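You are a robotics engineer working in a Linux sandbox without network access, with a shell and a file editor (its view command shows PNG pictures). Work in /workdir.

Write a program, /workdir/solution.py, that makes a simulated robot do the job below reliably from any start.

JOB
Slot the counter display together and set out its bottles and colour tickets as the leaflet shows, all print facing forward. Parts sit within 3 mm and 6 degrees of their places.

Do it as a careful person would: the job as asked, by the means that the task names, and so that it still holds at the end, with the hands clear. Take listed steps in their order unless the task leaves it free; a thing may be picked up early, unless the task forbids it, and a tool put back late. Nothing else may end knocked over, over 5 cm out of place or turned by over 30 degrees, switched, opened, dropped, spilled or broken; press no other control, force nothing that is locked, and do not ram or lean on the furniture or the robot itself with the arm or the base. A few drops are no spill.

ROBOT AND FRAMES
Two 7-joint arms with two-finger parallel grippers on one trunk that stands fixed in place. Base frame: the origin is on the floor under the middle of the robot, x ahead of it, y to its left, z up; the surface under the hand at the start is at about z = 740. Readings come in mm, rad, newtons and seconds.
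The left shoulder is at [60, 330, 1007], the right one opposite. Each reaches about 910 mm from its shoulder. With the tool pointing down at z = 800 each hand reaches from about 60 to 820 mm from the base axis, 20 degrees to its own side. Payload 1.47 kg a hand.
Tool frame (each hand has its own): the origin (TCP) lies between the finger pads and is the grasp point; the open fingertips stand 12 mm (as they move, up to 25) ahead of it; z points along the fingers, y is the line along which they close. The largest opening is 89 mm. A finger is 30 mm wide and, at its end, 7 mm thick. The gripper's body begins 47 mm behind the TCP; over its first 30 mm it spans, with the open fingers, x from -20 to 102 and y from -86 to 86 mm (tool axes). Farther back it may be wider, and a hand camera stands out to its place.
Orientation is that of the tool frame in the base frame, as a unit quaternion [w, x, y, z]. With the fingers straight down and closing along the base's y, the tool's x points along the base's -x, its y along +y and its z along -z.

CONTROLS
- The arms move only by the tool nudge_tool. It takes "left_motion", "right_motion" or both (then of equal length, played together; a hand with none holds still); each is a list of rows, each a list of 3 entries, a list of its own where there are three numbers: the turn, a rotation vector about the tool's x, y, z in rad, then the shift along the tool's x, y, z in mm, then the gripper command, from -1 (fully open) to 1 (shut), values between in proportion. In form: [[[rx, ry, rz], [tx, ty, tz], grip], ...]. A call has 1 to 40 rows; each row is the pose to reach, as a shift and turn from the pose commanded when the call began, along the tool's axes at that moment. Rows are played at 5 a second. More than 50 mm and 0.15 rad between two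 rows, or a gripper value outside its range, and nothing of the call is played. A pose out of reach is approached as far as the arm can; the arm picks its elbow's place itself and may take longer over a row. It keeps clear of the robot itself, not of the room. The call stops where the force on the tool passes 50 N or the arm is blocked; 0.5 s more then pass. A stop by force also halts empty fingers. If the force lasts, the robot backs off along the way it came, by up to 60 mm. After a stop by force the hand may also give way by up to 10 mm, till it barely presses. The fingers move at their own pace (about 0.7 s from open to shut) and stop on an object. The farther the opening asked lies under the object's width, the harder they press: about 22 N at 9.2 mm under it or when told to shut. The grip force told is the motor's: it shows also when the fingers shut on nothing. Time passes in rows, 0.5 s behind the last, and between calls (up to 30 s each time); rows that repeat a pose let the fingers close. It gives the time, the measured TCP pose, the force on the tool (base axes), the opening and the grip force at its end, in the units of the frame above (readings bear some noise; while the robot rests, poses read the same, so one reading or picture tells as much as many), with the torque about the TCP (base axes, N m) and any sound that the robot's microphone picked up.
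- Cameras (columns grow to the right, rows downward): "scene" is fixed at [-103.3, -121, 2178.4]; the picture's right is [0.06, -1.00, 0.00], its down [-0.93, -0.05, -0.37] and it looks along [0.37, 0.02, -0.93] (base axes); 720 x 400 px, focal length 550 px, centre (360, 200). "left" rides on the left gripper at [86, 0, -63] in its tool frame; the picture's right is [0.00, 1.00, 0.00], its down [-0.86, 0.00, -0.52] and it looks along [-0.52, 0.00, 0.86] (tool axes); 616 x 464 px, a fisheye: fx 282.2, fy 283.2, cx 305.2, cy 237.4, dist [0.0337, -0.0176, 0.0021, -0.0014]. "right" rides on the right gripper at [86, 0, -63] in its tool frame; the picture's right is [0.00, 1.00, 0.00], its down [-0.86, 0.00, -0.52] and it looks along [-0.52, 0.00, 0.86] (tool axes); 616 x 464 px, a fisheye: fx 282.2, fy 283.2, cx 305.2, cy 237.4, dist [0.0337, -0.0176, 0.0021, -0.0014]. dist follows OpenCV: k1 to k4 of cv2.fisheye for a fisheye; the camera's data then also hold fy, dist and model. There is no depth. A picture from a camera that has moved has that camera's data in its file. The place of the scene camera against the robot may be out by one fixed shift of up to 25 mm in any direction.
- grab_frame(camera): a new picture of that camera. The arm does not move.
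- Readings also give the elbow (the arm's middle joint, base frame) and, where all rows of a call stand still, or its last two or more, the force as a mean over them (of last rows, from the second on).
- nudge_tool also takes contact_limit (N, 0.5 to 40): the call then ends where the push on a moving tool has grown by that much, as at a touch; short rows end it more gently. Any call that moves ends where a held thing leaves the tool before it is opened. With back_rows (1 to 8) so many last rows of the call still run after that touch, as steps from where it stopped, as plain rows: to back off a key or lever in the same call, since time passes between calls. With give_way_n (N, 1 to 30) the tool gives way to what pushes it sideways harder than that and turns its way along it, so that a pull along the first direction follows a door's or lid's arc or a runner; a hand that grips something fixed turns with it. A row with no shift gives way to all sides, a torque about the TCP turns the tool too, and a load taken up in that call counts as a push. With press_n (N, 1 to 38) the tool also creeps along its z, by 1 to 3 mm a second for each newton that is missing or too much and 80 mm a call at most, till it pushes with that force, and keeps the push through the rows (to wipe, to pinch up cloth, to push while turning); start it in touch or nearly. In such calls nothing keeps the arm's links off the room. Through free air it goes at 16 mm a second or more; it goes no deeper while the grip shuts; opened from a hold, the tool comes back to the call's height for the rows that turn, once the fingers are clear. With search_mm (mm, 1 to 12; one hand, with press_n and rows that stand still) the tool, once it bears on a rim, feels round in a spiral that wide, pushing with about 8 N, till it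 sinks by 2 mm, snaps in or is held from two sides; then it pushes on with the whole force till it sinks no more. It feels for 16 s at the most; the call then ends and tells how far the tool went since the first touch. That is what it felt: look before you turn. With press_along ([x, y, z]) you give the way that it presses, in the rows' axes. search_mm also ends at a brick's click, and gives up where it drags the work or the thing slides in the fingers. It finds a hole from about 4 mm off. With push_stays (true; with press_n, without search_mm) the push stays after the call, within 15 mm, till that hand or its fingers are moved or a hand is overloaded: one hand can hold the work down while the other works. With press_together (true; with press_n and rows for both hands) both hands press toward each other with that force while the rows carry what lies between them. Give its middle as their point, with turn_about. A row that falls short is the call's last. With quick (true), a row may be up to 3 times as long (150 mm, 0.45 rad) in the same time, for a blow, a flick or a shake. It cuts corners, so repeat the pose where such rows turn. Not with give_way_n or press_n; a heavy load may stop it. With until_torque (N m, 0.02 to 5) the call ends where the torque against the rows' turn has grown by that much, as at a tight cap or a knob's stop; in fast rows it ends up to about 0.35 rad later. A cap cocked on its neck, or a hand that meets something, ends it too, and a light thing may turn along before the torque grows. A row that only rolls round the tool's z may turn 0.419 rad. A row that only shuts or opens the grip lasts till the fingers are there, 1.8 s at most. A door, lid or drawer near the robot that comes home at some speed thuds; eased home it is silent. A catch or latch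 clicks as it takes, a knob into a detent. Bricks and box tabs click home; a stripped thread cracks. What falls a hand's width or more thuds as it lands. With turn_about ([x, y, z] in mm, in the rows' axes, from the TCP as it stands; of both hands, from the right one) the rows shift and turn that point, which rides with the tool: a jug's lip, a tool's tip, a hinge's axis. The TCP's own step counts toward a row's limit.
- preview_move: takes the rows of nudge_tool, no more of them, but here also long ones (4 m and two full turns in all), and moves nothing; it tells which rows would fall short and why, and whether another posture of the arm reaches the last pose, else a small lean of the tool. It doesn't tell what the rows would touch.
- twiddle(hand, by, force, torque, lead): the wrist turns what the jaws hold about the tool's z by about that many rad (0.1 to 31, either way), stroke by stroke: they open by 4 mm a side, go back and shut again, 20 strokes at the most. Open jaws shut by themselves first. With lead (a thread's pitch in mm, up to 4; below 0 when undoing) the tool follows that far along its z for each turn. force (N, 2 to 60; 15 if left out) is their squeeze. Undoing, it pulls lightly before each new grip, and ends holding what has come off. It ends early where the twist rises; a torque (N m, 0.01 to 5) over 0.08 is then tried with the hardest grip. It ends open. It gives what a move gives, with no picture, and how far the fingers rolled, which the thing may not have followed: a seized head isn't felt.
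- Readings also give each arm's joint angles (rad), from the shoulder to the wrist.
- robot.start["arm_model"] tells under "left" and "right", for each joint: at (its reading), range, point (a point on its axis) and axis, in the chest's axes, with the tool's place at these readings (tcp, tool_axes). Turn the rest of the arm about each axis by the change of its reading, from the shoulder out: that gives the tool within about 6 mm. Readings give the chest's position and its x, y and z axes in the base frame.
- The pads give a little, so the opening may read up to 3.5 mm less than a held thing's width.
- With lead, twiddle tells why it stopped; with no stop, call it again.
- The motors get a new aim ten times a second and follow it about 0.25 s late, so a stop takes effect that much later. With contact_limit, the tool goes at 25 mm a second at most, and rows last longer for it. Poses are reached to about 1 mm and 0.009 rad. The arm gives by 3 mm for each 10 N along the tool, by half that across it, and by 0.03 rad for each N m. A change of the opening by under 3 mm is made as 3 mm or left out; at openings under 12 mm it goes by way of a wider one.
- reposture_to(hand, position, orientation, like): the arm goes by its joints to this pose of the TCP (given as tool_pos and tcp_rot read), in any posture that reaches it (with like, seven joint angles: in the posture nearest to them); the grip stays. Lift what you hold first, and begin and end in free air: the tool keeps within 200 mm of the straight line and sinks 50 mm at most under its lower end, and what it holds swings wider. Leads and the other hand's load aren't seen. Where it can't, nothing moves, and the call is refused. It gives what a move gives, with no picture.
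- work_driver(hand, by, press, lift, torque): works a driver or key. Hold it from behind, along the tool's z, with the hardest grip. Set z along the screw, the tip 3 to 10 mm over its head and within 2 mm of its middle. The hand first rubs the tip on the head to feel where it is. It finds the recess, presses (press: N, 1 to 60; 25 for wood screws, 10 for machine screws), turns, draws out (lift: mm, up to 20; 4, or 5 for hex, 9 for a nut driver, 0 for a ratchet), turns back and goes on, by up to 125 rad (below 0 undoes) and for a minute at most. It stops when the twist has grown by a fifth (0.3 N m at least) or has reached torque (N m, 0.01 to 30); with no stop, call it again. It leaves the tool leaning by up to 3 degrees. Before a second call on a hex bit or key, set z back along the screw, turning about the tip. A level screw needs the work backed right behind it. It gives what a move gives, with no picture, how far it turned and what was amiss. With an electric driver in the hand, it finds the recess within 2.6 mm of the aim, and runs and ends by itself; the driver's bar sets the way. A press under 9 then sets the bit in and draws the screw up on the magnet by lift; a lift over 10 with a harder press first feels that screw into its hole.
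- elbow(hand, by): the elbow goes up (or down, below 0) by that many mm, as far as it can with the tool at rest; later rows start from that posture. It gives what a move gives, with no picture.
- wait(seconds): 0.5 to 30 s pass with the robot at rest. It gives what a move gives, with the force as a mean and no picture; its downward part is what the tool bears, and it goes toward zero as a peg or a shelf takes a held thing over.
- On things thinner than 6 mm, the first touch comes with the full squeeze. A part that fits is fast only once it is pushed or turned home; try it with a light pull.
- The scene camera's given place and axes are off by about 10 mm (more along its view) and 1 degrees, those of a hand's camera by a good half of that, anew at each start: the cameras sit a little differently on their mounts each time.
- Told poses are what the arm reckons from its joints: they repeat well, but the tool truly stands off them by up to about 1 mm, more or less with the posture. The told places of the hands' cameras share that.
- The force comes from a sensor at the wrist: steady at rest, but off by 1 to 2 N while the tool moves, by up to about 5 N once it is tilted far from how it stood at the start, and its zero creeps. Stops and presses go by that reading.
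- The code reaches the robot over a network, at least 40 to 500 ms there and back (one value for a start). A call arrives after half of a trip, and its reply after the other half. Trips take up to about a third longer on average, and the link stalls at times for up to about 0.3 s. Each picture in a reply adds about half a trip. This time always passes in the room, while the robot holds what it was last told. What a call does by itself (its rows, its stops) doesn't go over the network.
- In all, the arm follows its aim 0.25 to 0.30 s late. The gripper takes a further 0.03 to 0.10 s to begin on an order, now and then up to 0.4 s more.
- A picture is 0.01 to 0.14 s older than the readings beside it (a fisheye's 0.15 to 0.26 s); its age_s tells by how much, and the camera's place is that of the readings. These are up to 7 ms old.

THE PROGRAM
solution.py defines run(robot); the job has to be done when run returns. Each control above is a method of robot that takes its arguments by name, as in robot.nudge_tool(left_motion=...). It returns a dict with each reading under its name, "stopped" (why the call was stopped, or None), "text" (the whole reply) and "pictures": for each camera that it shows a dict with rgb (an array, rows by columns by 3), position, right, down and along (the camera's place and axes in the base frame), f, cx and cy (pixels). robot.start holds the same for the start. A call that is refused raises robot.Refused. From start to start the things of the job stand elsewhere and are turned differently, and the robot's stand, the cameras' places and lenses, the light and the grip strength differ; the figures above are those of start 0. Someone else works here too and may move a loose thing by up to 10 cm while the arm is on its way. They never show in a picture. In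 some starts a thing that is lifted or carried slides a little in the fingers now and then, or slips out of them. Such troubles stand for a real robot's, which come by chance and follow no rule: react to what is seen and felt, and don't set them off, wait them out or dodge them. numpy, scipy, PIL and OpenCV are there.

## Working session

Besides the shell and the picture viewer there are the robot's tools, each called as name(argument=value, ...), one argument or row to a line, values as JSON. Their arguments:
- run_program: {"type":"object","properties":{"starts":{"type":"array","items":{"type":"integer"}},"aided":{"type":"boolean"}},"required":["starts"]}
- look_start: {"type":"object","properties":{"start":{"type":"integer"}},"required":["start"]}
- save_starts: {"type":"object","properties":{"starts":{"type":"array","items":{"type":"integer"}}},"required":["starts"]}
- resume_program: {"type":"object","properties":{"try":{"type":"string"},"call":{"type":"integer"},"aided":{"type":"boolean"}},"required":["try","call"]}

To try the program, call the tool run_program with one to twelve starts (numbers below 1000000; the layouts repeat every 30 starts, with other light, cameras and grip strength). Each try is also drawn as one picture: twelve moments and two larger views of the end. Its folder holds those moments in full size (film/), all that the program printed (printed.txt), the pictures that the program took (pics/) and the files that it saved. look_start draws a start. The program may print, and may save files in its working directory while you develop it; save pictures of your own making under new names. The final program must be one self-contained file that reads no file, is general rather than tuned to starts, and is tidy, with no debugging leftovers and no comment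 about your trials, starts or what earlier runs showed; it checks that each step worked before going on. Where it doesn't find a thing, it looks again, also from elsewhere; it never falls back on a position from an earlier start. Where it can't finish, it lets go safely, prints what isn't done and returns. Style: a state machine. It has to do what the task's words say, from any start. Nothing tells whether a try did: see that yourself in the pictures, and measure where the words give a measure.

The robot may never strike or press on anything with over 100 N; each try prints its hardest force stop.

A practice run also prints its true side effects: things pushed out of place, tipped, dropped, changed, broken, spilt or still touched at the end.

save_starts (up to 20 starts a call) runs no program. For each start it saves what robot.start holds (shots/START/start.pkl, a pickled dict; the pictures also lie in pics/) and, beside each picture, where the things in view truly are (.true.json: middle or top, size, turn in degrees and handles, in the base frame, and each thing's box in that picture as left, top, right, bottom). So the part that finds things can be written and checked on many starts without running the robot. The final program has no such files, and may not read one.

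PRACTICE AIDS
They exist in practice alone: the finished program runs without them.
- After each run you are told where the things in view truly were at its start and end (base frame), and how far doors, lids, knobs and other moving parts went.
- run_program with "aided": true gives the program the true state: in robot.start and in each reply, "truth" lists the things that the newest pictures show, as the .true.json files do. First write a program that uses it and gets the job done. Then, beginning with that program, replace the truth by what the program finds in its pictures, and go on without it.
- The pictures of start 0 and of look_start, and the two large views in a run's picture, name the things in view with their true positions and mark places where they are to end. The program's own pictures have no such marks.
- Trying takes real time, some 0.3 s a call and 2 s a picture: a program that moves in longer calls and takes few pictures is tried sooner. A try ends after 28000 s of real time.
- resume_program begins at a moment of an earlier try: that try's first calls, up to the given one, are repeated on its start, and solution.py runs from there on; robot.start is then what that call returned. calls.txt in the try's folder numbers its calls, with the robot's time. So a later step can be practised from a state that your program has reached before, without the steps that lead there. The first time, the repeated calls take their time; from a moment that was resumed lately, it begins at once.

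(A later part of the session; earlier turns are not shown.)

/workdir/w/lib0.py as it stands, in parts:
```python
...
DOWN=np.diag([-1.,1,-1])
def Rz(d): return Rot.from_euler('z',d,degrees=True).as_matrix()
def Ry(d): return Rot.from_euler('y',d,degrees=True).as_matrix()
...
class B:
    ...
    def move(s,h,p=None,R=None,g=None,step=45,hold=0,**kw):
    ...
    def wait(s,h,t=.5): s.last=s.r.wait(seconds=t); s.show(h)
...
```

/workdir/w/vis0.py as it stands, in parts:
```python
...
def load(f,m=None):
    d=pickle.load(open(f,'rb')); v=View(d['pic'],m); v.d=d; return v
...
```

```bash
cd /workdir; df -h . | tail -1; mkdir -p src; cat > src/a_geometry.py <<'E'
"""Builds the counter display and sets out its bottles and tickets, in the leaflet's order.

The hand cameras are calibrated on the display's base. Every part is found by fitting its outline
to pictures, carried by one hand while the other watches, felt into its place and checked again.
Lengths are in mm, poses are 4 x 4 matrices, and a part's origin is the middle of its foot.
"""
import itertools

import cv2
import numpy as np
from scipy.spatial.transform import Rotation


# ---------------------------------------------------------------- poses and boxes

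def frame(place=(0, 0, 0), axes=np.eye(3)):
    pose = np.eye(4)
    pose[:3, :3], pose[:3, 3] = axes, place
    return pose


def shift(x, y, z):
    return frame((x, y, z))


def turn(axis, degrees):
    a, b = {'x': (1, 2), 'y': (2, 0), 'z': (0, 1)}[axis]
    pose = np.eye(4)
    pose[a, a] = pose[b, b] = np.cos(np.radians(degrees))
    pose[b, a] = np.sin(np.radians(degrees))
    pose[a, b] = -pose[b, a]
    return pose


def inverse(pose):
    return frame(-pose[:3, 3] @ pose[:3, :3], pose[:3, :3].T)


def carried(pose, points):
    return np.asarray(points, float) @ pose[:3, :3].T + pose[:3, 3]


def screw(step):
    """The pose for a shift and a rotation vector."""
    return frame(step[:3], Rotation.from_rotvec(step[3:]).as_matrix())


def unscrew(pose):
    return np.r_[pose[:3, 3], Rotation.from_matrix(pose[:3, :3]).as_rotvec()]


def apart(a, b):
    """Distance and angle (degrees) between two poses."""
    cosine = ((a[:3, :3] * b[:3, :3]).sum() - 1) / 2
    return np.linalg.norm(a[:3, 3] - b[:3, 3]), np.degrees(np.arccos(np.clip(cosine, -1, 1)))


def raised(pose, height):
    return shift(0, 0, height) @ pose


def heading(pose):
    """Turn about the vertical in degrees, told by the pose's y axis."""
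    return np.degrees(np.arctan2(-pose[0, 1], pose[1, 1]))


def wrapped(degrees):
    return (degrees + 180) % 360 - 180


def unit(vectors):
    return vectors / (np.linalg.norm(vectors, axis=-1, keepdims=True) + 1e-9)


def ramp(value, zero, one):
    return np.clip((value - zero) / (one - zero), 0, 1)


def blocks(*spans):
    """Boxes from (x0, x1, y0, y1, z0, z1); each is five rows: middle, three axes, half sizes."""
    spans = np.array(spans, float).reshape(-1, 3, 2)
    boxes = np.zeros((len(spans), 5, 3))
    boxes[:, 0], boxes[:, 1:4], boxes[:, 4] = spans.mean(2), np.eye(3), abs(spans[..., 1] - spans[..., 0]) / 2
    return boxes


def bar(start, end, side, width, depth):
    """A box round a line, with its width toward side; it overhangs both ends by half its depth."""
    along = unit(end - start)
    side = unit(side - along * (side @ along))
    half = np.linalg.norm(end - start) / 2 + depth / 2, width / 2, depth / 2
    return np.array([[(start + end) / 2, along, side, np.cross(along, side), half]])


def placed(pose, boxes):
    moved = boxes.copy()
    moved[:, :4] = boxes[:, :4] @ pose[:3, :3].T
    moved[:, 0] += pose[:3, 3]
    return moved


def grown(boxes, by):
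    larger = boxes.copy()
    larger[:, 4] = np.maximum(boxes[:, 4] + by, .1)
    return larger


def joined(*groups):
    return np.concatenate([np.zeros((0, 5, 3)), *groups])


def extents(boxes):
    return (abs(boxes[:, 1:4]) * boxes[:, 4, :, None]).sum(1)


def inside(points, boxes):
    local = np.einsum('pbk,bik->pbi', points[:, None] - boxes[:, 0], boxes[:, 1:4])
    return (abs(local) <= boxes[:, 4]).all(2).any(1)


def clearance(these, those, enough=30.):
    """A lower bound of the gap between two sets of boxes, by separating axes."""
    rough = abs(these[:, None, 0] - those[:, 0]) - extents(these)[:, None] - extents(those)
    i, j = np.nonzero(rough.max(2) < enough)
    if not len(i):
        return enough
    a, b = these[i], those[j]
    axes = np.concatenate([a[:, 1:4], b[:, 1:4], unit(np.cross(a[:, 1:4, None], b[:, None, 1:4])).reshape(-1, 9, 3)], 1)
    gap = abs(axes @ (a[:, 0] - b[:, 0])[..., None])
    for box in (a, b):
        gap -= abs(axes @ box[:, 1:4].transpose(0, 2, 1)) @ box[:, 4, :, None]
    return min(enough, float(gap.max(1).min()))


def hidden(eye, points, boxes):
    """Which of the points have a box between them and the eye."""
    covered = np.zeros(len(points), bool)
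    offset, rays = boxes[:, 0] - eye, points - eye
    distance, radius = np.linalg.norm(offset, axis=1), np.linalg.norm(boxes[:, 4], axis=1)
    cone = np.where(distance > radius, np.sqrt(np.maximum(distance ** 2 - radius ** 2, 0)), -np.inf)
    i, j = np.nonzero(unit(rays) @ offset.T >= cone)
    origin = np.einsum('bik,bk->bi', boxes[:, 1:4], -offset)[j]
    ray = np.einsum('nik,nk->ni', boxes[j, 1:4], rays[i]) + 1e-9
    near, far = (-np.sign(ray) * boxes[j, 4] - origin) / ray, (np.sign(ray) * boxes[j, 4] - origin) / ray
    covered[i[np.maximum(near.max(1), 0) < np.minimum(far.min(1), 1)]] = True
    return covered


# ---------------------------------------------------------------- the kit

class Shape:
    """Boxes that stand for a part's body, and wires that give its outline from any side.

    A wire is a point of an edge, its direction, the normals of the faces beside it, the radius it
    is rounded with, and the part's colour there.
    """

    def __init__(self, boxes, wires, slack=.3):
        self.boxes, self.core = boxes, grown(boxes, -slack)
        self.points, self.along, self.one, self.other, self.radius, self.colours = map(np.array, zip(*wires))
        self.height = (boxes[:, 0, 2] + extents(boxes)[:, 2]).max()
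        self.middle = np.average(boxes[:, 0], axis=0, weights=boxes[:, 4].prod(1))

    def outline(self, eye, some=slice(None)):
        """Outline points, outward normals, and which of them count for an eye in the part's frame."""
        one, other = self.one[some], self.other[some]
        normal = unit(np.cross(self.along[some], self.points[some] - eye[..., None, :]))
        normal *= np.where((normal * (one + other)).sum(-1) < 0, -1, 1)[..., None]
        counts = ((normal * one).sum(-1) >= -.01) & ((normal * other).sum(-1) >= -.01)
        return self.points[some] + normal * self.radius[some, None], normal, counts


def spread(half, pitch):
    count = max(1, round(2 * half / pitch))
    return (np.arange(count) + .5) / count * 2 * half - half


def box_wires(boxes, colour, pitch, margin=0.):
    wires, axes = [], np.eye(3)
    for box, k, s, t in itertools.product(boxes, range(3), (-1, 1), (-1, 1)):
        one, other = s * axes[k - 1], t * axes[k - 2]
        if box[4, k] > margin + 1:
            points = box[0] + (one + other) * box[4] + spread(box[4, k] - margin, pitch)[:, None] * axes[k]
            buried = inside(points + .2 * (one - other), boxes) | inside(points + .2 * (other - one), boxes)
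            wires += [(point, axes[k], one, other, 0, colour) for point in points[~buried]]
    return wires


def slot_wires(middle, half, colour):
    wires, axes = [], np.eye(3)
    for k, s in itertools.product(range(2), (-1, 1)):
        out = s * axes[k]
        wires += [(middle - out * half[k] + t * axes[1 - k], axes[1 - k], out, out, 0, colour)
                  for t in spread(half[1 - k] - .5, 6)]
    return wires


def ring_wires(radius, height, rounding, up, colour):
    wires = []
    for angle in np.arange(28) * 2 * np.pi / 28:
        out = np.array([np.cos(angle), np.sin(angle), 0])
        wires.append((out * (radius - rounding) + [0, 0, height - up * rounding], np.cross([0, 0, 1], out),
                      out, (0, 0, up), rounding, colour))
    return wires


SIDE, COLUMNS = 112., (78., 26., -26., -78.)
PANEL_X, TICKET_X, TICKET_DEPTH = 9., -84., 10.
MAT_Z, TABLE_Z = -18., -26.
CAP_RADIUS, CAP_HEIGHT, POCKET_DEPTH = 13.2, 18.5, 8.
ORDER = ('amber', 'blue', 'white', 'black')


def base_shape():
    boxes = blocks((-95, 95, -132, 132, MAT_Z, 0))
    wires = [w for w in box_wires(boxes, 'white', 8) if w[0][2] == 0]
    for y in (SIDE, -SIDE):
        wires += slot_wires(np.array([PANEL_X, y, 0]), (45.4, 3.4), 'white')
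    for y in COLUMNS:
        wires += slot_wires(np.array([TICKET_X, y, 0]), (2, 17.5), 'white')
    return Shape(boxes, wires)


def panel_shape():
    steps = [(-80, 46), (-72.4, 30), (-67.6, 46), (-44.5, 64), (-30.5, 46), (-22.9, 30), (-18.1, 46), (-8, 82),
             (15.5, 100), (29.5, 82), (37.1, 66), (41.9, 82), (53, 142), (64.1, 113), (68.9, 142), (80, 0)]
    boxes = blocks((-45, 45, -3, 3, 0, 12), *[(a, b, -3, 3, 12, top) for (a, top), (b, _) in zip(steps, steps[1:])])
    return Shape(boxes, box_wires(boxes, 'teal', 6))


def strip_shape(height, colour):
    ends = [(-2, 2, s * a, s * b, foot, height) for s in (-1, 1) for a, b, foot in ((108.5, 115.5, 16), (115.5, 124, 0))]
    boxes = blocks((-2, 2, -108.5, 108.5, 0, height), *ends)
    return Shape(boxes, box_wires(boxes, colour, 6))


def tier_shape(colour):
    boxes = blocks((-25, 25, -124, 124, 0, 12))
    slots = [w for y in (SIDE, -SIDE) for w in slot_wires(np.array([0, y, 12]), (7.4, 3.4), colour)]
    return Shape(boxes, box_wires(boxes, colour, 6) + slots)


def bottle_shape(radius, height, colour):
    cap, neck, none = 'black' if colour == 'black' else 'white', height - CAP_HEIGHT, np.zeros(3)
    wires = (ring_wires(radius, 0, 4, -1, colour) + ring_wires(radius, neck - 2, 7, 1, colour)
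             + ring_wires(CAP_RADIUS, neck, .5, -1, cap) + ring_wires(CAP_RADIUS, height, 1, 1, cap))
    for s in (-1, 1):
        wires += [((0, 0, z), (0, 0, s), none, none, radius, colour) for z in np.arange(6, neck - 9, 5)]
        wires += [((0, 0, z), (0, 0, s), none, none, CAP_RADIUS, cap) for z in np.arange(neck + 2, height - 1, 3)]
    slabs = blocks(*[(-.92 * r, .92 * r, -.53 * r, .53 * r, foot, top)
                     for r, foot, top in ((radius, 0, neck - 4), (CAP_RADIUS, neck - 4, height))])
    return Shape(joined(*[placed(turn('z', angle), slabs) for angle in (0, 60, 120)]), wires, slack=2.5)


def ticket_shape(colour):
    boxes = blocks((-1.5, 1.5, -17, 17, 0, 32))
    return Shape(boxes, box_wires(boxes, colour, 2.5, margin=2.5))


# The work place in the frame of the base's top: where the holders are, and what must not be touched.
PANEL_HOLDERS = [shift(20, y, MAT_Z) for y in (-170, -216)]
STRIP_HOLDERS = [shift(x, 290, MAT_Z) for x in (-18, 20, 58, 96)]
TICKET_HOLDERS = [shift(-160, y, MAT_Z) for y in (96, 33.5, -29, -91.5)]
MAT = blocks((-224, 123, -440, 432, TABLE_Z, MAT_Z))
TABLE = blocks((-247, 450, -678, 680, TABLE_Z - 30, TABLE_Z))
WALL = blocks((-1200, 700, -900, -692, -700, 900))
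LEAFLET = placed(shift(178, -405, TABLE_Z) @ turn('z', 7) @ turn('y', 30), blocks((-5, 60, -220, 220, 0, 310)))
CLOTH = blocks((110, 400, 380, 680, TABLE_Z, 60))
HOLDERS = joined(
    *[placed(at, blocks((x - 8, x + 8, s * 3.5, s * 9.5, 0, 10))) for at in PANEL_HOLDERS for x in (-32, 32) for s in (-1, 1)],
    *[placed(at, blocks((s * 2.5, s * 8.5, y - 8, y + 8, 0, 10))) for at in STRIP_HOLDERS for y in (-80, 80) for s in (-1, 1)],
    *[placed(at, blocks((s * 2, s * 8, -13, 13, 0, 10))) for at in TICKET_HOLDERS for s in (-1, 1)])


class Thing:
    """A part: its pose (None while it is not found), and where it stands in the job."""

    def __init__(self, name, kind, shape, colour, width=0.):
        self.name, self.kind, self.shape, self.colour, self.width = name, kind, shape, colour, width
        self.pose, self.done = None, False

    def boxes(self):
        return placed(self.pose, self.shape.boxes)

    def middle(self):
        return carried(self.pose, self.shape.middle)
E
cat > src/b_vision.py <<'E'


# ---------------------------------------------------------------- pictures

# Hue, its spread (degrees), and the least saturation of each colour.
HUES = {'teal': (177, 22, .25), 'green': (135, 30, .13), 'pink': (350, 20, .14), 'gold': (40, 13, .48),
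        'cream': (45, 20, .07), 'amber': (15, 14, .45), 'blue': (230, 16, .45)}
VIEW_DOUBT = np.array([.3, .3, .3, .0012, .0012, .0012])
MOUNT_DOUBT = np.array([6, 6, 6, .012, .012, .012])


class Camera:
    """What is learnt about a hand camera: how it sits on its mount, and its colour cast."""

    def __init__(self, picture):
        self.mount = np.eye(4)
        pixels = picture['rgb'].reshape(-1, 3)[::7].astype(float)
        pixels = pixels[(pixels.max(1) < 250) & (pixels.min(1) > .6 * pixels.max(1))]
        light = pixels[pixels.sum(1) > np.percentile(pixels.sum(1), 65)]
        cast = np.median(light / light.mean(1, keepdims=True), axis=0)
        self.balance = (np.array([1.02, 1.005, .975]) / cast).astype(np.float32)


class View:
    """A fisheye picture, with the robot's parts that stood in the way when it was taken."""

    def __init__(self, picture, camera, robot_boxes):
        u, _, v = np.linalg.svd(np.array([picture['right'], picture['down'], picture['along']], float).T)
        self.told, self.camera, self.robot_boxes = frame(picture['position'], u @ v), camera, robot_boxes
        self.focal, self.centre = np.array([picture['f'], picture['fy']]), np.array([picture['cx'], picture['cy']])
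        self.lens, self.error = picture['dist'], np.eye(4)
        rgb = cv2.GaussianBlur(picture['rgb'].astype(np.float32), (0, 0), .7)
        rgb *= camera.balance + (1 - camera.balance) * ramp(rgb.min(2, keepdims=True), 225, 250)
        self.rgb, self.matches = rgb / np.float32(np.percentile(rgb[::4, ::4].mean(2), 92)), {}

    @property
    def pose(self):
        return self.told @ self.camera.mount @ self.error

    def project(self, points):
        local = carried(inverse(self.pose), points)
        radius = np.hypot(local[..., 0], local[..., 1]) + 1e-9
        angle = np.arctan2(radius, local[..., 2])
        square, k = np.minimum(angle, 1.4) ** 2, self.lens
        bent = angle * (1 + square * (k[0] + square * (k[1] + square * (k[2] + square * k[3]))))
        return local[..., :2] * (bent / radius)[..., None] * self.focal + self.centre

    def shows(self, pixels):
        size = np.array(self.rgb.shape[1::-1])
        return ((pixels > 5) & (pixels < size - 6)).all(-1) & (np.linalg.norm(pixels - self.centre, axis=-1) < 300)

    def match(self, colour):
        """How well each pixel agrees with a colour, from 0 to 1."""
        if colour not in self.matches:
            hue, saturation, value = cv2.split(cv2.cvtColor(self.rgb, cv2.COLOR_RGB2HSV))
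            if colour == 'white':
                match = ramp(saturation, .32, .2) * ramp(value, .15, .3)
            elif colour == 'black':
                match = ramp(value, .42, .22) * ramp(saturation * value, .09, .05)
            else:
                middle, width, least = HUES[colour]
                match = ramp(abs(wrapped(hue - middle)), 1.4 * width, .8 * width) * ramp(saturation, .7 * least, 1.2 * least)
                if colour == 'cream':
                    match *= ramp(saturation, .55, .42) * ramp(value, .25, .4)
            self.matches[colour] = match.astype(np.float32)
        return self.matches[colour]

    def matching(self, colours, pixels):
        """Agreement at pixels whose first index runs along colours."""
        result = np.zeros(pixels.shape[:-1], np.float32)
        for colour in set(colours):
            result[colours == colour] = sample(self.match(colour), pixels[colours == colour])
        return result


def sample(image, pixels):
    flat = pixels.reshape(-1, 2).astype(np.float32)
    padded = np.zeros((len(flat) // 1024 + 1, 1024, 2), np.float32)
    padded.reshape(-1, 2)[:len(flat)] = flat
    values = cv2.remap(image, padded, None, cv2.INTER_LINEAR)
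    return values.reshape(-1, *image.shape[2:])[:len(flat)].reshape(pixels.shape[:-1] + image.shape[2:])


def contrast(one, other):
    return np.linalg.norm(one - other, axis=-1) / (.35 + (one + other).mean(-1) / 2)


def visible(view, thing, others):
    """The outline of a thing as far as a view can show it: wires, points, normals."""
    eye = view.pose[:3, 3]
    points, normals, counts = thing.shape.outline(carried(inverse(thing.pose), eye))
    points, normals = carried(thing.pose, points), normals @ thing.pose[:3, :3].T
    wires = np.nonzero(counts & view.shows(view.project(points)))[0]
    points, normals = points[wires], normals[wires]
    free = ~hidden(eye, points, joined(placed(thing.pose, thing.shape.core), grown(view.robot_boxes, 1.5)))
    forward = points + 2 * unit(eye - points)
    free &= ~hidden(eye, forward, others) & ~hidden(eye, forward - 1.5 * normals, others)
    return wires[free], points[free], normals[free]


def trace(view, thing, others, reach):
    """Looks for the thing's edge across its expected outline, up to reach pixels either way."""
    wires, points, normals = visible(view, thing, others)
    pixels = view.project(points)
    across = unit(view.project(points + .1 * normals) - pixels)
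    steps = np.arange(-reach - 3, reach + 3.1, .5)
    line = pixels[:, None] + steps[:, None] * across[:, None]
    rgb, match = sample(view.rgb, line), view.matching(thing.shape.colours[wires], line)
    count = len(steps) - 12

    def part(values, offset):
        return values[:, 6 + offset:6 + offset + count]

    below, here, above = (np.linalg.norm(part(rgb, k + 1) - part(rgb, k - 1), axis=-1) for k in (-1, 0, 1))
    within, without = (part(match, -3) + part(match, -5)) / 2, (part(match, 3) + part(match, 5)) / 2
    strength = contrast(part(rgb, -3), part(rgb, 3))
    worth = (here >= below) & (here > above) & (within > .35) & (strength > .06)
    merit = worth * within * (1 - .75 * without) * strength / (strength + .25) * np.exp(-.5 * (steps[6:-6] / reach) ** 2)
    rows, best = np.arange(len(wires)), merit.argmax(1)
    a, b, c = below[rows, best], here[rows, best], above[rows, best]
    offset = steps[6 + best] + .25 * np.clip((c - a) / (2 * b - a - c + 1e-9), -1, 1)
    found = merit[rows, best] > 0
    local = carried(inverse(thing.pose), points[found])
    return len(wires), local, normals[found], (pixels + offset[:, None] * across)[found], across[found]


def fit(views, doubts, surroundings, reaches=(6, 4, 2.5, 2), pivots=None, mounts=False):
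    """Moves things so that their outlines agree with the views.

    doubts gives for each thing how far it may be off (three shifts, three turns) about its pivot,
    which is its own pose unless pivots names another. surroundings(thing) gives what may hide it.
    With mounts the cameras' seats are fitted too. Returns, for each thing, the share of its visible
    outline that was found, and the number of points in that outline.
    """
    things, cameras = list(doubts), list(dict.fromkeys(view.camera for view in views)) if mounts else []
    slot = {item: slice(6 * k, 6 * k + 6) for k, item in enumerate([*things, *views, *cameras])}
    doubt = np.concatenate([*[doubts[thing] for thing in things], *[VIEW_DOUBT] * len(views), *[MOUNT_DOUBT] * len(cameras)])
    pivot = {thing: (pivots or {}).get(thing, thing.pose) for thing in things}
    rest = {thing: inverse(pivot[thing]) @ thing.pose for thing in things}
    seats, state = {camera: camera.mount for camera in cameras}, np.zeros(len(doubt))
    for view in views:
        view.error = np.eye(4)

    def leverage(pose, points, slopes):
        return np.hstack([slopes @ pose[:3, :3], np.cross(points - pose[:3, 3], slopes) @ pose[:3, :3]])

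    for reach in reaches:
        traces = {}
        for thing in things:
            others = surroundings(thing)
            traces.update({(thing, view): trace(view, thing, others, reach) for view in views})
        for width in (.6 * reach, .35 * reach, .2 * reach, .2 * reach):
            matrix, pull, hits = np.diag(doubt ** -2.), -state / doubt ** 2, dict.fromkeys(things, 0)
            for (thing, view), (_, local, normals, seen, across) in traces.items():
                points = carried(thing.pose, local)
                pixels = view.project(points)
                miss = ((seen - pixels) * across).sum(1)
                slopes = normals * ((view.project(points + .1 * normals) - pixels) * across).sum(1, keepdims=True) / .1
                rows = np.zeros((len(points), len(doubt)))
                rows[:, slot[thing]] = leverage(pivot[thing] @ screw(state[slot[thing]]), points, slopes)
                rows[:, slot[view]] = -leverage(view.pose, points, slopes)
                if mounts:
                    rows[:, slot[view.camera]] = rows[:, slot[view]]
                weights = 1 / (1 + (miss / width) ** 2) / max(1, reach / 2.5) ** 2
                matrix += rows.T @ (rows * weights[:, None])
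                pull += rows.T @ (miss * weights)
                hits[thing] += int((abs(miss) < 1.1).sum())
            state += np.linalg.solve(matrix, pull)
            for thing in things:
                thing.pose = pivot[thing] @ screw(state[slot[thing]]) @ rest[thing]
            for view in views:
                view.error = screw(state[slot[view]])
            for camera in cameras:
                camera.mount = seats[camera] @ screw(state[slot[camera]])
    totals = {thing: sum(traces[thing, view][0] for view in views) for thing in things}
    return {thing: (hits[thing] / max(totals[thing], 1), totals[thing]) for thing in things}


def sweep(views, thing, poses, depth, others):
    """Scores many poses of a thing: its colour depth mm inside the outline, and a change across it."""
    shape, axes, places = thing.shape, poses[:, :3, :3], poses[:, None, :3, 3]
    some = np.random.default_rng(0).permutation(len(shape.points))[:150]
    gained, asked = np.zeros(len(poses)), np.zeros(len(poses))
    for view in views:
        eye = view.pose[:3, 3]
        points, normals, counts = shape.outline(((eye - places) @ axes)[:, 0], some)
        points, normals = points @ axes.transpose(0, 2, 1) + places, normals @ axes.transpose(0, 2, 1)
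        which, wires = np.nonzero(counts)
        points, normals = points[which, wires], normals[which, wires]
        inner, outer = view.project(points - depth * normals), view.project(points + depth * normals)
        free = view.shows(inner) & view.shows(outer)
        cells, back = np.unique(np.round(points[free] / 8).astype(np.int64) @ [1, 1 << 12, 1 << 24], True, True)[1:]
        probes = points[free][cells]
        free[free] = ~hidden(eye, probes + 12 * unit(eye - probes), joined(others, view.robot_boxes))[back]
        which, colours, inner, outer = which[free], shape.colours[some][wires[free]], inner[free], outer[free]
        change = contrast(sample(view.rgb, inner), sample(view.rgb, outer))
        score = view.matching(colours, inner) * (1 - .3 * view.matching(colours, outer)) * change / (change + .1)
        gained += np.bincount(which, score, len(poses))
        asked += np.bincount(which, minlength=len(poses))
    return gained / (asked + .15 * asked.max() + 1)


def tinted(views, thing, poses):
    """The poses that put the middle of the thing on its colour in most views that reach there."""
    middles = poses[:, :3, :3] @ thing.shape.middle + poses[:, :3, 3]
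    agree, shown = np.zeros(len(poses)), np.zeros(len(poses))
    for view in views:
        pixels = view.project(middles)
        free = view.shows(pixels) & ~hidden(view.pose[:3, 3], middles, view.robot_boxes)
        agree += free * sample(cv2.dilate(view.match(thing.colour), np.ones((5, 5))), pixels)
        shown += free
    return poses[agree > .55 * np.maximum(shown, 1)]


def likeliest(views, thing, poses, depth, others, count):
    """The best few of the poses, no two alike."""
    scores = np.concatenate([np.zeros(0)] + [sweep(views, thing, poses[k:k + 3000], depth, others)
                                             for k in range(0, len(poses), 3000)])
    middles, best = poses[:, :3, :3] @ thing.shape.middle + poses[:, :3, 3], []
    while len(best) < count and len(scores) and scores.max() > .12:
        k = scores.argmax()
        best.append(poses[k])
        alike = (np.linalg.norm(middles - middles[k], axis=1) < 4 * depth) & ((poses * poses[k])[:, :3, :3].sum((1, 2)) > 2.5)
        scores[alike] = 0
    return best


def lattice(origin, xs, ys, attitudes=(np.eye(4),)):
    """Every attitude at every point of a grid in the x-y plane of origin."""
    poses = np.tile(np.array(attitudes)[:, None], (1, len(xs) * len(ys), 1, 1))
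    poses[..., :2, 3] += np.array(np.meshgrid(xs, ys)).reshape(2, -1).T
    return origin @ poses.reshape(-1, 4, 4)


def around(half, step):
    return np.arange(-half, half + step / 2, step)
E
cat > w/t1.py <<'E'
import sys,pickle,glob,time
exec(open('/workdir/src/a_geometry.py').read()+open('/workdir/src/b_vision.py').read())
COL={'teal':(160,160,0),'green':(0,255,0),'pink':(200,120,255),'gold':(0,180,255),'cream':(150,255,255),'amber':(0,40,200),'blue':(255,0,0)}
ims=[]
for i in map(int,sys.argv[2:]):
    s=pickle.load(open(f'/workdir/shots/{i}/start.pkl','rb')); p=s['pictures'][sys.argv[1]]
    c=Camera(p); v=View(p,c,joined()); print(i,c.balance.round(2))
    m=np.zeros_like(v.rgb)+v.match('white')[...,None]*90+60-v.match('black')[...,None]*60
    for k,b in COL.items(): a=v.match(k)[...,None]; m=m*(1-a)+a*np.array(b)
    ims.append(np.hstack([np.clip(v.rgb[...,::-1]*220,0,255),m])[:330][::-1].astype(np.uint8))
cv2.imwrite('/workdir/w/a.png',cv2.resize(np.vstack([np.hstack(ims[i:i+2]) for i in range(0,len(ims),2)]),None,fx=.78,fy=.78,interpolation=cv2.INTER_AREA))
E
python w/t1.py left 1 3 6 8 9 13 19 25 28 12
```

```text
/dev/vda        252G  1.7G   80G   2% /
1 [0.91 1.   1.12]
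3 [1.   0.98 1.02]
6 [0.94 1.   1.07]
8 [1.   0.99 1.01]
9 [0.96 1.   1.05]
13 [0.95 0.99 1.07]
19 [0.99 0.99 1.03]
25 [0.98 1.   1.02]
28 [0.99 1.   1.01]
12 [1.04 0.98 0.99]
```

View /workdir/w/a.png

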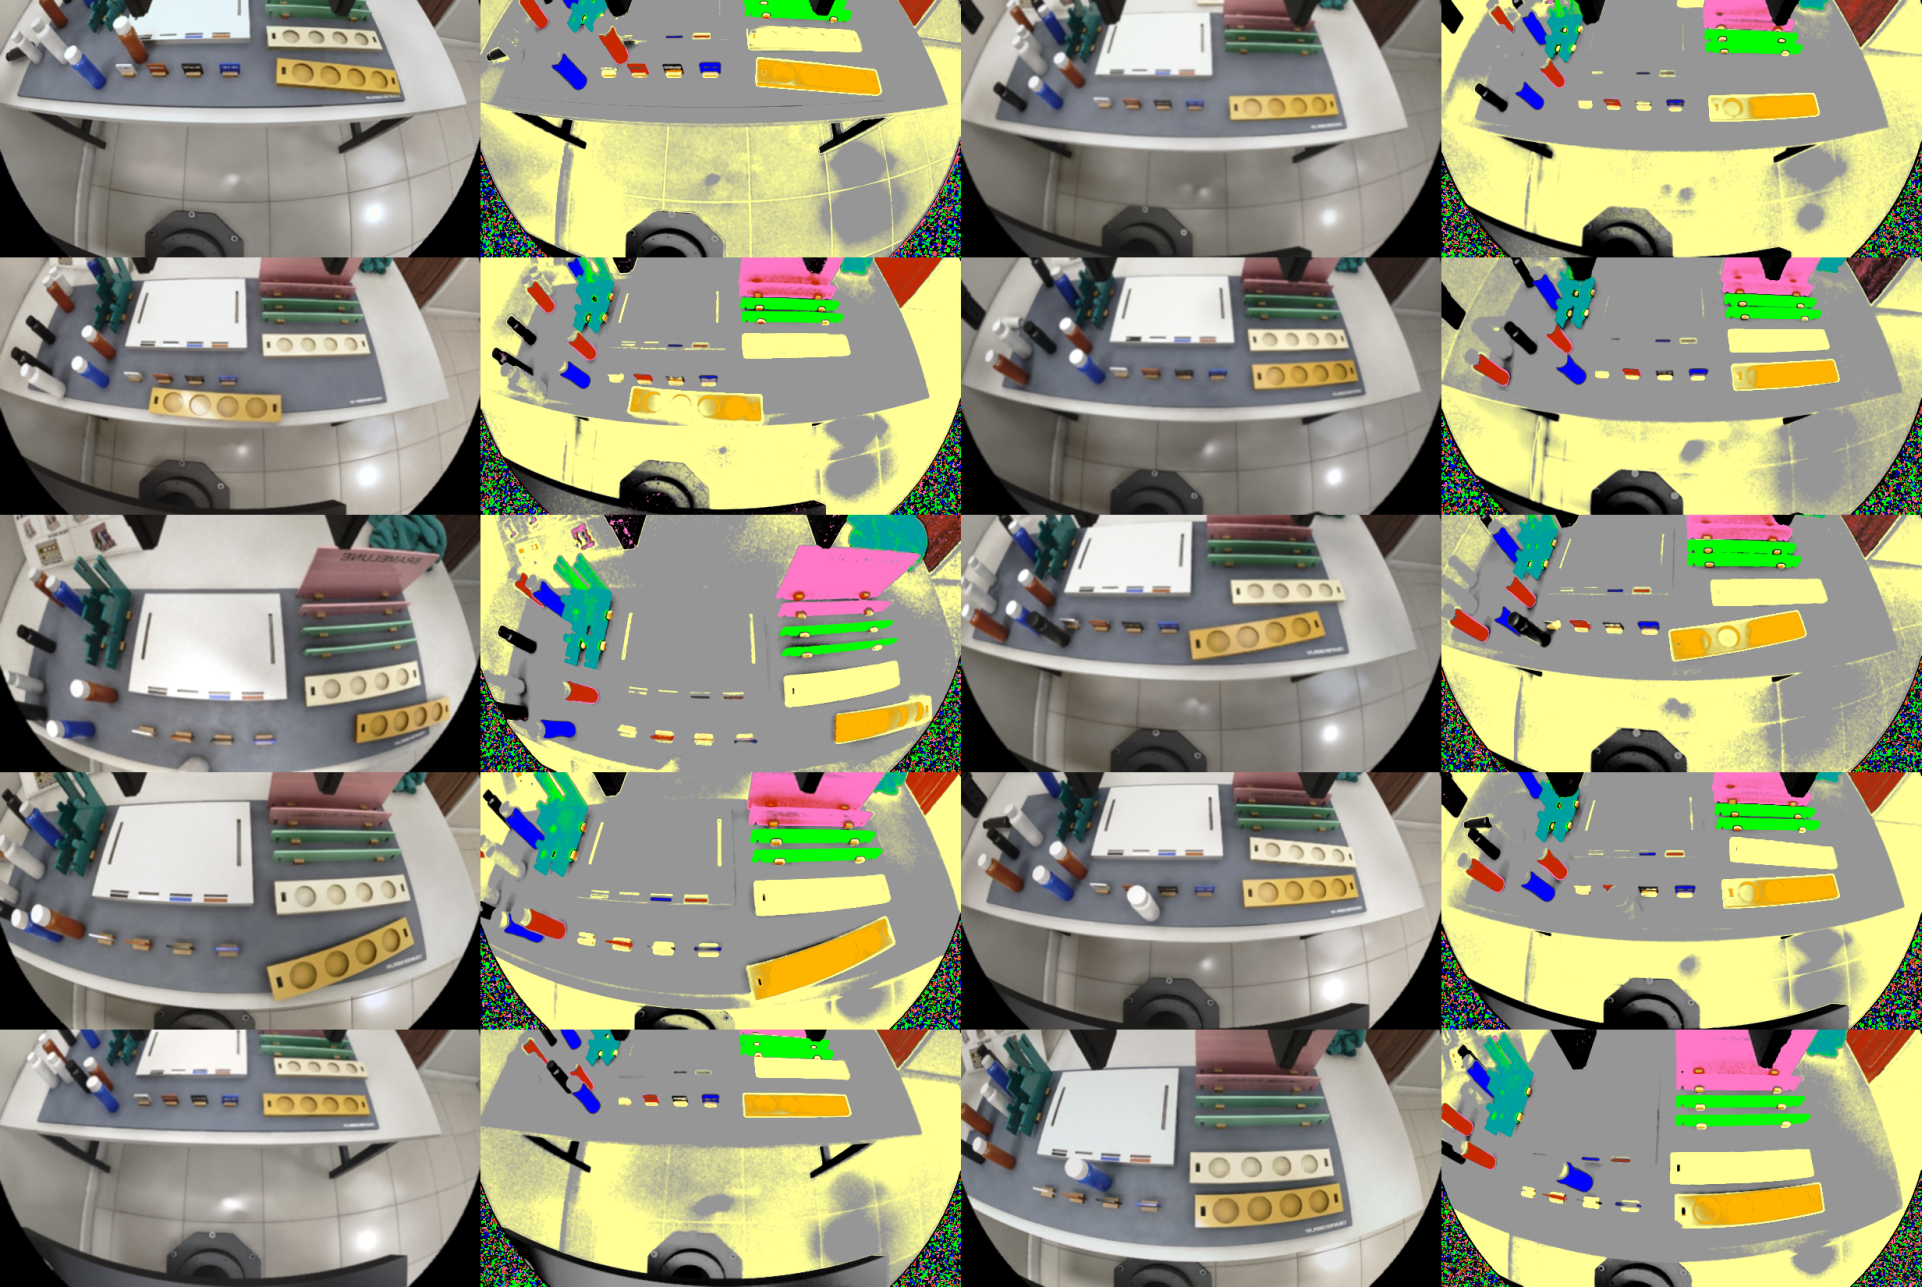

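```bash
cd /workdir; cat w/lib0.py > solution.py; cat >> solution.py <<'E'

def run(robot):
    import sys
    out=sys.stdout; sys.stdout=open('log.txt','w')
    b=B(robot); h='left'; rng=np.random.default_rng(int(robot.start['left_tool_pos'][0]))
    r=robot.reposture_to(hand='right',position=[400,-250,1080],orientation=[0,.5,.866,0],like=[.23,-.5,0,2.1,0,1.5,-1.9]); print(r['text']); print(r['right_joint angles'])
    r=robot.elbow(hand='left',by=60); print(r['text'][:300]); b.last=r; print(r['left_joint angles'])
    for R in (Rz(90)@DOWN,Rz(90)@Ry(50)@DOWN):
      b.move(h,[560,80,1050],R); b.wait(h); print(b.last['left_joint angles'],b.last['left_elbow'])
      p0=np.array([560,80,1050.])
      for name,seq in (('step15',[15,15,0,0]),('step10',[10,10,0,0]),('step25',[25,25,0,0]),('dither',[24,-18,13,-9,6,-3,0,0]),('dither2',[16,16,-12,-12,8,8,-4,-4,0,0])):
        E=[]
        for k in range(8):
            ax=rng.choice([-1,1],3)
            rows=[[list(ax*s/1000),[0,0,0],-1] for s in seq]
            b.last=robot.nudge_tool(left_motion=rows); p,R1=b.pose(h)
            E.append(np.r_[(p-p0),Rot.from_matrix(R.T@R1).as_rotvec()*1000*ax,Rot.from_matrix(R.T@R1).as_rotvec()*1000])
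        E=np.array(E); print('##',name,'pos sd',E[:,:3].std(0).round(2),'rot mean(signed)',E[:,3:6].mean(0).round(1),'rot sd',E[:,6:].std(0).round(1),'z',E[:,5].round().astype(int))
    sys.stdout.flush(); sys.stdout=out
E
```

```text
(no output)
```

run_program(
  starts=[0,2],
)

```text
start 0: the program ran to its end; ended at 163 s after 86 calls; force stops 0; side effects: none; picture: runs/011_start0/film.png
truly, at the start (base frame, mm): stepped side panel middle [552.0, -175.0, 819.0], turned -90.0 degrees; stepped side panel middle [552.0, -221.0, 819.0], turned -90.0 degrees; tall header sign middle [625.0, 285.0, 828.0], turned -90.0 degrees; low front sign middle [590.0, 285.0, 770.0], turned -90.0 degrees; cross rail middle [552.0, 285.0, 764.0], turned -90.0 degrees; cross rail middle [514.0, 285.0, 764.0], turned -90.0 degrees; cream display tier middle [448.0, 285.0, 754.0], turned -90.0 degrees; small dummy bottle middle [436.0, -205.0, 800.0], turned 144.0 degrees; small dummy bottle middle [358.0, -181.0, 800.0], turned -90.0 degrees; small dummy bottle middle [499.0, -267.0, 800.0], turned 12.0 degrees; small dummy bottle middle [334.0, -17.0, 800.0], turned 128.0 degrees; gold display tier middle [366.0, 285.0, 754.0], turned -90.0 degrees; tall dummy bottle middle [409.0, -408.0, 812.0], turned -12.0 degrees; tall dummy bottle middle [626.0, -328.0, 812.0], turned -16.0 degrees; tall dummy bottle middle [490.0, -390.0, 812.0], turned 96.0 degrees; tall dummy bottle middle [348.0, -301.0, 812.0], turned -115.0 degrees
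truly, at the end (base frame, mm): stepped side panel middle [552.0, -175.0, 819.0], turned -90.0 degrees; stepped side panel middle [552.0, -221.0, 819.0], turned -90.0 degrees; tall header sign middle [625.0, 285.0, 828.0], turned -90.0 degrees; low front sign middle [590.0, 285.0, 770.0], turned -90.0 degrees; cross rail middle [552.0, 285.0, 764.0], turned -90.0 degrees; cross rail middle [514.0, 285.0, 764.0], turned -90.0 degrees; cream display tier middle [448.0, 285.0, 754.0], turned -90.0 degrees; small dummy bottle middle [436.0, -205.0, 800.0], turned 144.0 degrees; small dummy bottle middle [358.0, -181.0, 800.0], turned -90.0 degrees; small dummy bottle middle [499.0, -267.0, 800.0], turned 12.0 degrees; small dummy bottle middle [334.0, -17.0, 800.0], turned 128.0 degrees; gold display tier middle [366.0, 285.0, 754.0], turned -90.0 degrees; tall dummy bottle middle [409.0, -408.0, 812.0], turned -12.0 degrees; tall dummy bottle middle [626.0, -328.0, 812.0], turned -16.0 degrees; tall dummy bottle middle [490.0, -390.0, 812.0], turned 96.0 degrees; tall dummy bottle middle [348.0, -301.0, 812.0], turned -115.0 degrees

start 2: the program ran to its end; ended at 155 s after 86 calls; force stops 0; side effects: none; picture: runs/011_start2/film.png
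truly, at the start (base frame, mm): stepped side panel middle [702.0, -175.0, 819.0], turned -90.0 degrees; stepped side panel middle [702.0, -221.0, 819.0], turned -90.0 degrees; tall header sign middle [775.0, 285.0, 828.0], turned -90.0 degrees; low front sign middle [740.0, 285.0, 770.0], turned -90.0 degrees; cross rail middle [702.0, 285.0, 764.0], turned -90.0 degrees; cross rail middle [664.0, 285.0, 764.0], turned -90.0 degrees; cream display tier middle [598.0, 285.0, 754.0], turned -90.0 degrees; small dummy bottle middle [574.0, -181.0, 800.0], turned -90.0 degrees; small dummy bottle middle [508.0, -181.0, 800.0], turned -90.0 degrees; small dummy bottle middle [615.0, -263.0, 800.0], turned -69.0 degrees; small dummy bottle middle [570.0, -415.0, 800.0], turned -113.0 degrees; gold display tier middle [502.0, 365.0, 754.0], turned -97.0 degrees; tall dummy bottle middle [528.0, -272.0, 812.0], turned -68.0 degrees; tall dummy bottle middle [707.0, -298.0, 812.0], turned 57.0 degrees; tall dummy bottle middle [471.0, -53.0, 812.0], turned 135.0 degrees; tall dummy bottle middle [767.0, -415.0, 812.0], turned -156.0 degrees
truly, at the end (base frame, mm): stepped side panel middle [702.0, -175.0, 819.0], turned -90.0 degrees; stepped side panel middle [702.0, -221.0, 819.0], turned -90.0 degrees; tall header sign middle [775.0, 285.0, 828.0], turned -90.0 degrees; low front sign middle [740.0, 285.0, 770.0], turned -90.0 degrees; cross rail middle [702.0, 285.0, 764.0], turned -90.0 degrees; cross rail middle [664.0, 285.0, 764.0], turned -90.0 degrees; cream display tier middle [598.0, 285.0, 754.0], turned -90.0 degrees; small dummy bottle middle [574.0, -181.0, 800.0], turned -90.0 degrees; small dummy bottle middle [508.0, -181.0, 800.0], turned -90.0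 degrees; small dummy bottle middle [615.0, -263.0, 800.0], turned -69.0 degrees; small dummy bottle middle [570.0, -415.0, 800.0], turned -113.0 degrees; gold display tier middle [502.0, 365.0, 754.0], turned -97.0 degrees; tall dummy bottle middle [528.0, -272.0, 812.0], turned -68.0 degrees; tall dummy bottle middle [707.0, -298.0, 812.0], turned 57.0 degrees; tall dummy bottle middle [471.0, -53.0, 812.0], turned 135.0 degrees; tall dummy bottle middle [767.0, -415.0, 812.0], turned -156.0 degrees
```

```bash
cd /workdir; cut -c1-700 runs/011_start0/log.txt | head -40; grep '##' runs/011_start2/log.txt; ls -la --time-style=full-iso runs/011_start*/ | grep -E "log|solution|film.png"
```

```text
clock: 2.1
left_tool_pos: [501.7, 87.1, 1052.5]
left_tcp_rot: [0.0, -0.001, 1.0, 0.0]
left_wrist_force: [-0.2, 0.0, 0.3]
left_ft_torque: [-0.01, -0.03, 0.0]
left_opening: 88.8
left_finger_force: 0.1
left_joint angles: [0.122, 0.091, 0.403, 1.695, -0.037, 1.363, -2.611]
left_elbow: [131.8, 300.9, 1294.1]
right_tool_pos: [400.1, -249.9, 1079.7]
right_tcp_rot: [-0.001, 0.502, 0.865, -0.001]
right_wrist_force: [-0.2, 0.3, -0.1]
right_ft_torque: [-0.04, -0.03, 0.0]
right_opening: 88.8
right_finger_force: 0.1
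right_joint angles: [0.248, -0.435, -0.012, 2.136, -0.005, 1.442, -1.852]
right_elbow: [-13.0, -348.9, 1295.0]
chest position: [-0.1, -0.1, 1007.2]
chest axes: [[1.0, 0.0, 0.0], [0.0, 1.0, 0.0], [0.0, 0.0, 1.0]]
[0.248, -0.435, -0.012, 2.136, -0.005, 1.442, -1.852]
clock: 3.1
left_tool_pos: [501.6, 87.0, 1052.5]
left_tcp_rot: [0.0, -0.001, 1.0, 0.0]
left_wrist_force: [-0.2, 0.2, 0.2]
left_ft_torque: [-0.03, -0.03, 0.0]
left_opening: 88.8
left_finger_force: 0.1
left_joint angles: [0.122, 0.091, 0.403, 1.695, -0.037, 1.363, -2.611]
left_elbow: [131.8, 300.9, 129
[0.122, 0.091, 0.403, 1.695, -0.037, 1.363, -2.611]
6.2 left [ 560.   80. 1050.] err [-0.1 -0.1 -0.3] rot [0 3 0] None F [-0.2, 0.0, 0.1] T [0.0, -0.03, 0.0] op 88.8 0.0 j7 -1.056
7.4 left [ 560.   80. 1050.] err [-0.1  0.1 -0.3] rot [ 0  3 -1] None F [-0.3, 0.0, 0.1] T [0.01, -0.04, 0.01] op 88.8 0.1 j7 -1.059
[0.239, 0.295, 0.274, 1.44, -0.079, 1.421, -1.059] [185.9, 285.0, 1273.1]
## step15 pos sd [0.16 0.24 0.2 ] rot mean(signed) [-0.9  0.9  0.9] rot sd [1.3 2.5 1.5] z [-1 -1  3  4  1 -1  1  1]
## step10 pos sd [0.24 0.22 0.19] rot mean(signed) [ 0.2 -0.2  0.5] rot sd [0.7 0.7 0.7] z [-1 -1 -1  3 -3  3  3  3]
## step25 pos sd [0.2  0.31 0.4 ] rot mean(signed) [1.1 1.1 0.4] rot sd [2.1 2.3 2.2] z [-3 -3  3  3  3 -3 -3  6]
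## dither pos sd [0.17 0.26 0.31] rot mean(signed) [-1.1 -0.7 -1.1] rot sd [2.2 1.5 1.8] z [ 0 -1 -1 -3 -3 -3  0  3]
## dither2 pos sd [0.18 0.16 0.18] rot mean(signed) [-2.5 -2.1 -2.8] rot sd [3.1 2.6 2.7] z [-6 -3 -6 -3 -3 -3  0  0]
85.7 left [ 560.   80. 1050.] err [ 0.2 -0.7  0.5] rot [-1  2 -2] None F [-0.2, 0.6, 0.1] T [-0.05, -0.03, 0.03] op 88.8 0.1 j7 -1.785
86.9 left [ 560.   80. 1050.] err [ 0.2 -0.8  0.3] rot [ 1  3 -4] None F [-0.3, 0.5, 0.0] T [-0.05, -0.03, 0.03] op 88.8 0.0 j7 -1.784
## step15 pos sd [0.14 0.19 0.17] rot mean(signed) [0.2 0.9 1.4] rot sd [1.2 3.2 1.4] z [-3  0  3  3  3 -3  3  6]
## step10 pos sd [0.17 0.12 0.17] rot mean(signed) [0.9 0.5 0.2] rot sd [1.3 1.2 1.5] z [-1  1  0  1  3 -3 -3  3]
## step25 pos sd [0.27 0.19 0.24] rot mean(signed) [-0.9  0.9  1.8] rot sd [2.7 1.6 0.9] z [-3  3  3  3  3  3 -3  6]
## dither pos sd [0.23 0.21 0.3 ] rot mean(signed) [-0.2 -0.9 -0.5] rot sd [1.5 1.9 1.9] z [ 3  3 -1  0 -3 -3  0 -3]
## dither2 pos sd [0.23 0.27 0.19] rot mean(signed) [-1.2 -0.9 -3.4] rot sd [1.6 1.9 3.8] z [-1 -7 -3 -1 -6 -3 -3 -3]
## step15 pos sd [0.24 0.14 0.26] rot mean(signed) [-0.2  2.7  0.9] rot sd [1.1 2.8 1. ] z [ 1 -2  3  4 -2  2  1  0]
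## step10 pos sd [0.16 0.2  0.23] rot mean(signed) [3.  1.  1.2] rot sd [2.3 1.5 1.8] z [ 1  1  1 -1 -1  1  3  4]
## step25 pos sd [0.26 0.19 0.25] rot mean(signed) [ 2.1 -0.1  1.2] rot sd [2.6 1.7 1.9] z [-1  1 -1  1  0  3  3  5]
## dither pos sd [0.2  0.27 0.24] rot mean(signed) [-0.4 -0.   0.1] rot sd [1.8 1.  0.8] z [ 1 -1 -1 -1  0  1  1  0]
## dither2 pos sd [0.25 0.25 0.27] rot mean(signed) [-0.7 -2.7 -2.1] rot sd [2.3 3.2 2.5] z [-5 -2 -4 -2  3 -3 -3  0]
-rw-r--r--  1 agent agent 1179250 1970-01-01 00:00:00.000000000 +0000 film.png
-rw-r--r--  1 agent agent    2977 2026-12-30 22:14:39.670204570 +0000 log.txt
-rw-r--r--  1 agent agent    3514 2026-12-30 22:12:27.981728992 +0000 solution.py
-rw-r--r--  1 agent agent 1158459 1970-01-01 00:00:00.000000000 +0000 film.png
-rw-r--r--  1 agent agent    2957 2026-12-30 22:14:35.446204416 +0000 log.txt
-rw-r--r--  1 agent agent    3514 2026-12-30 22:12:28.926749475 +0000 solution.py
```

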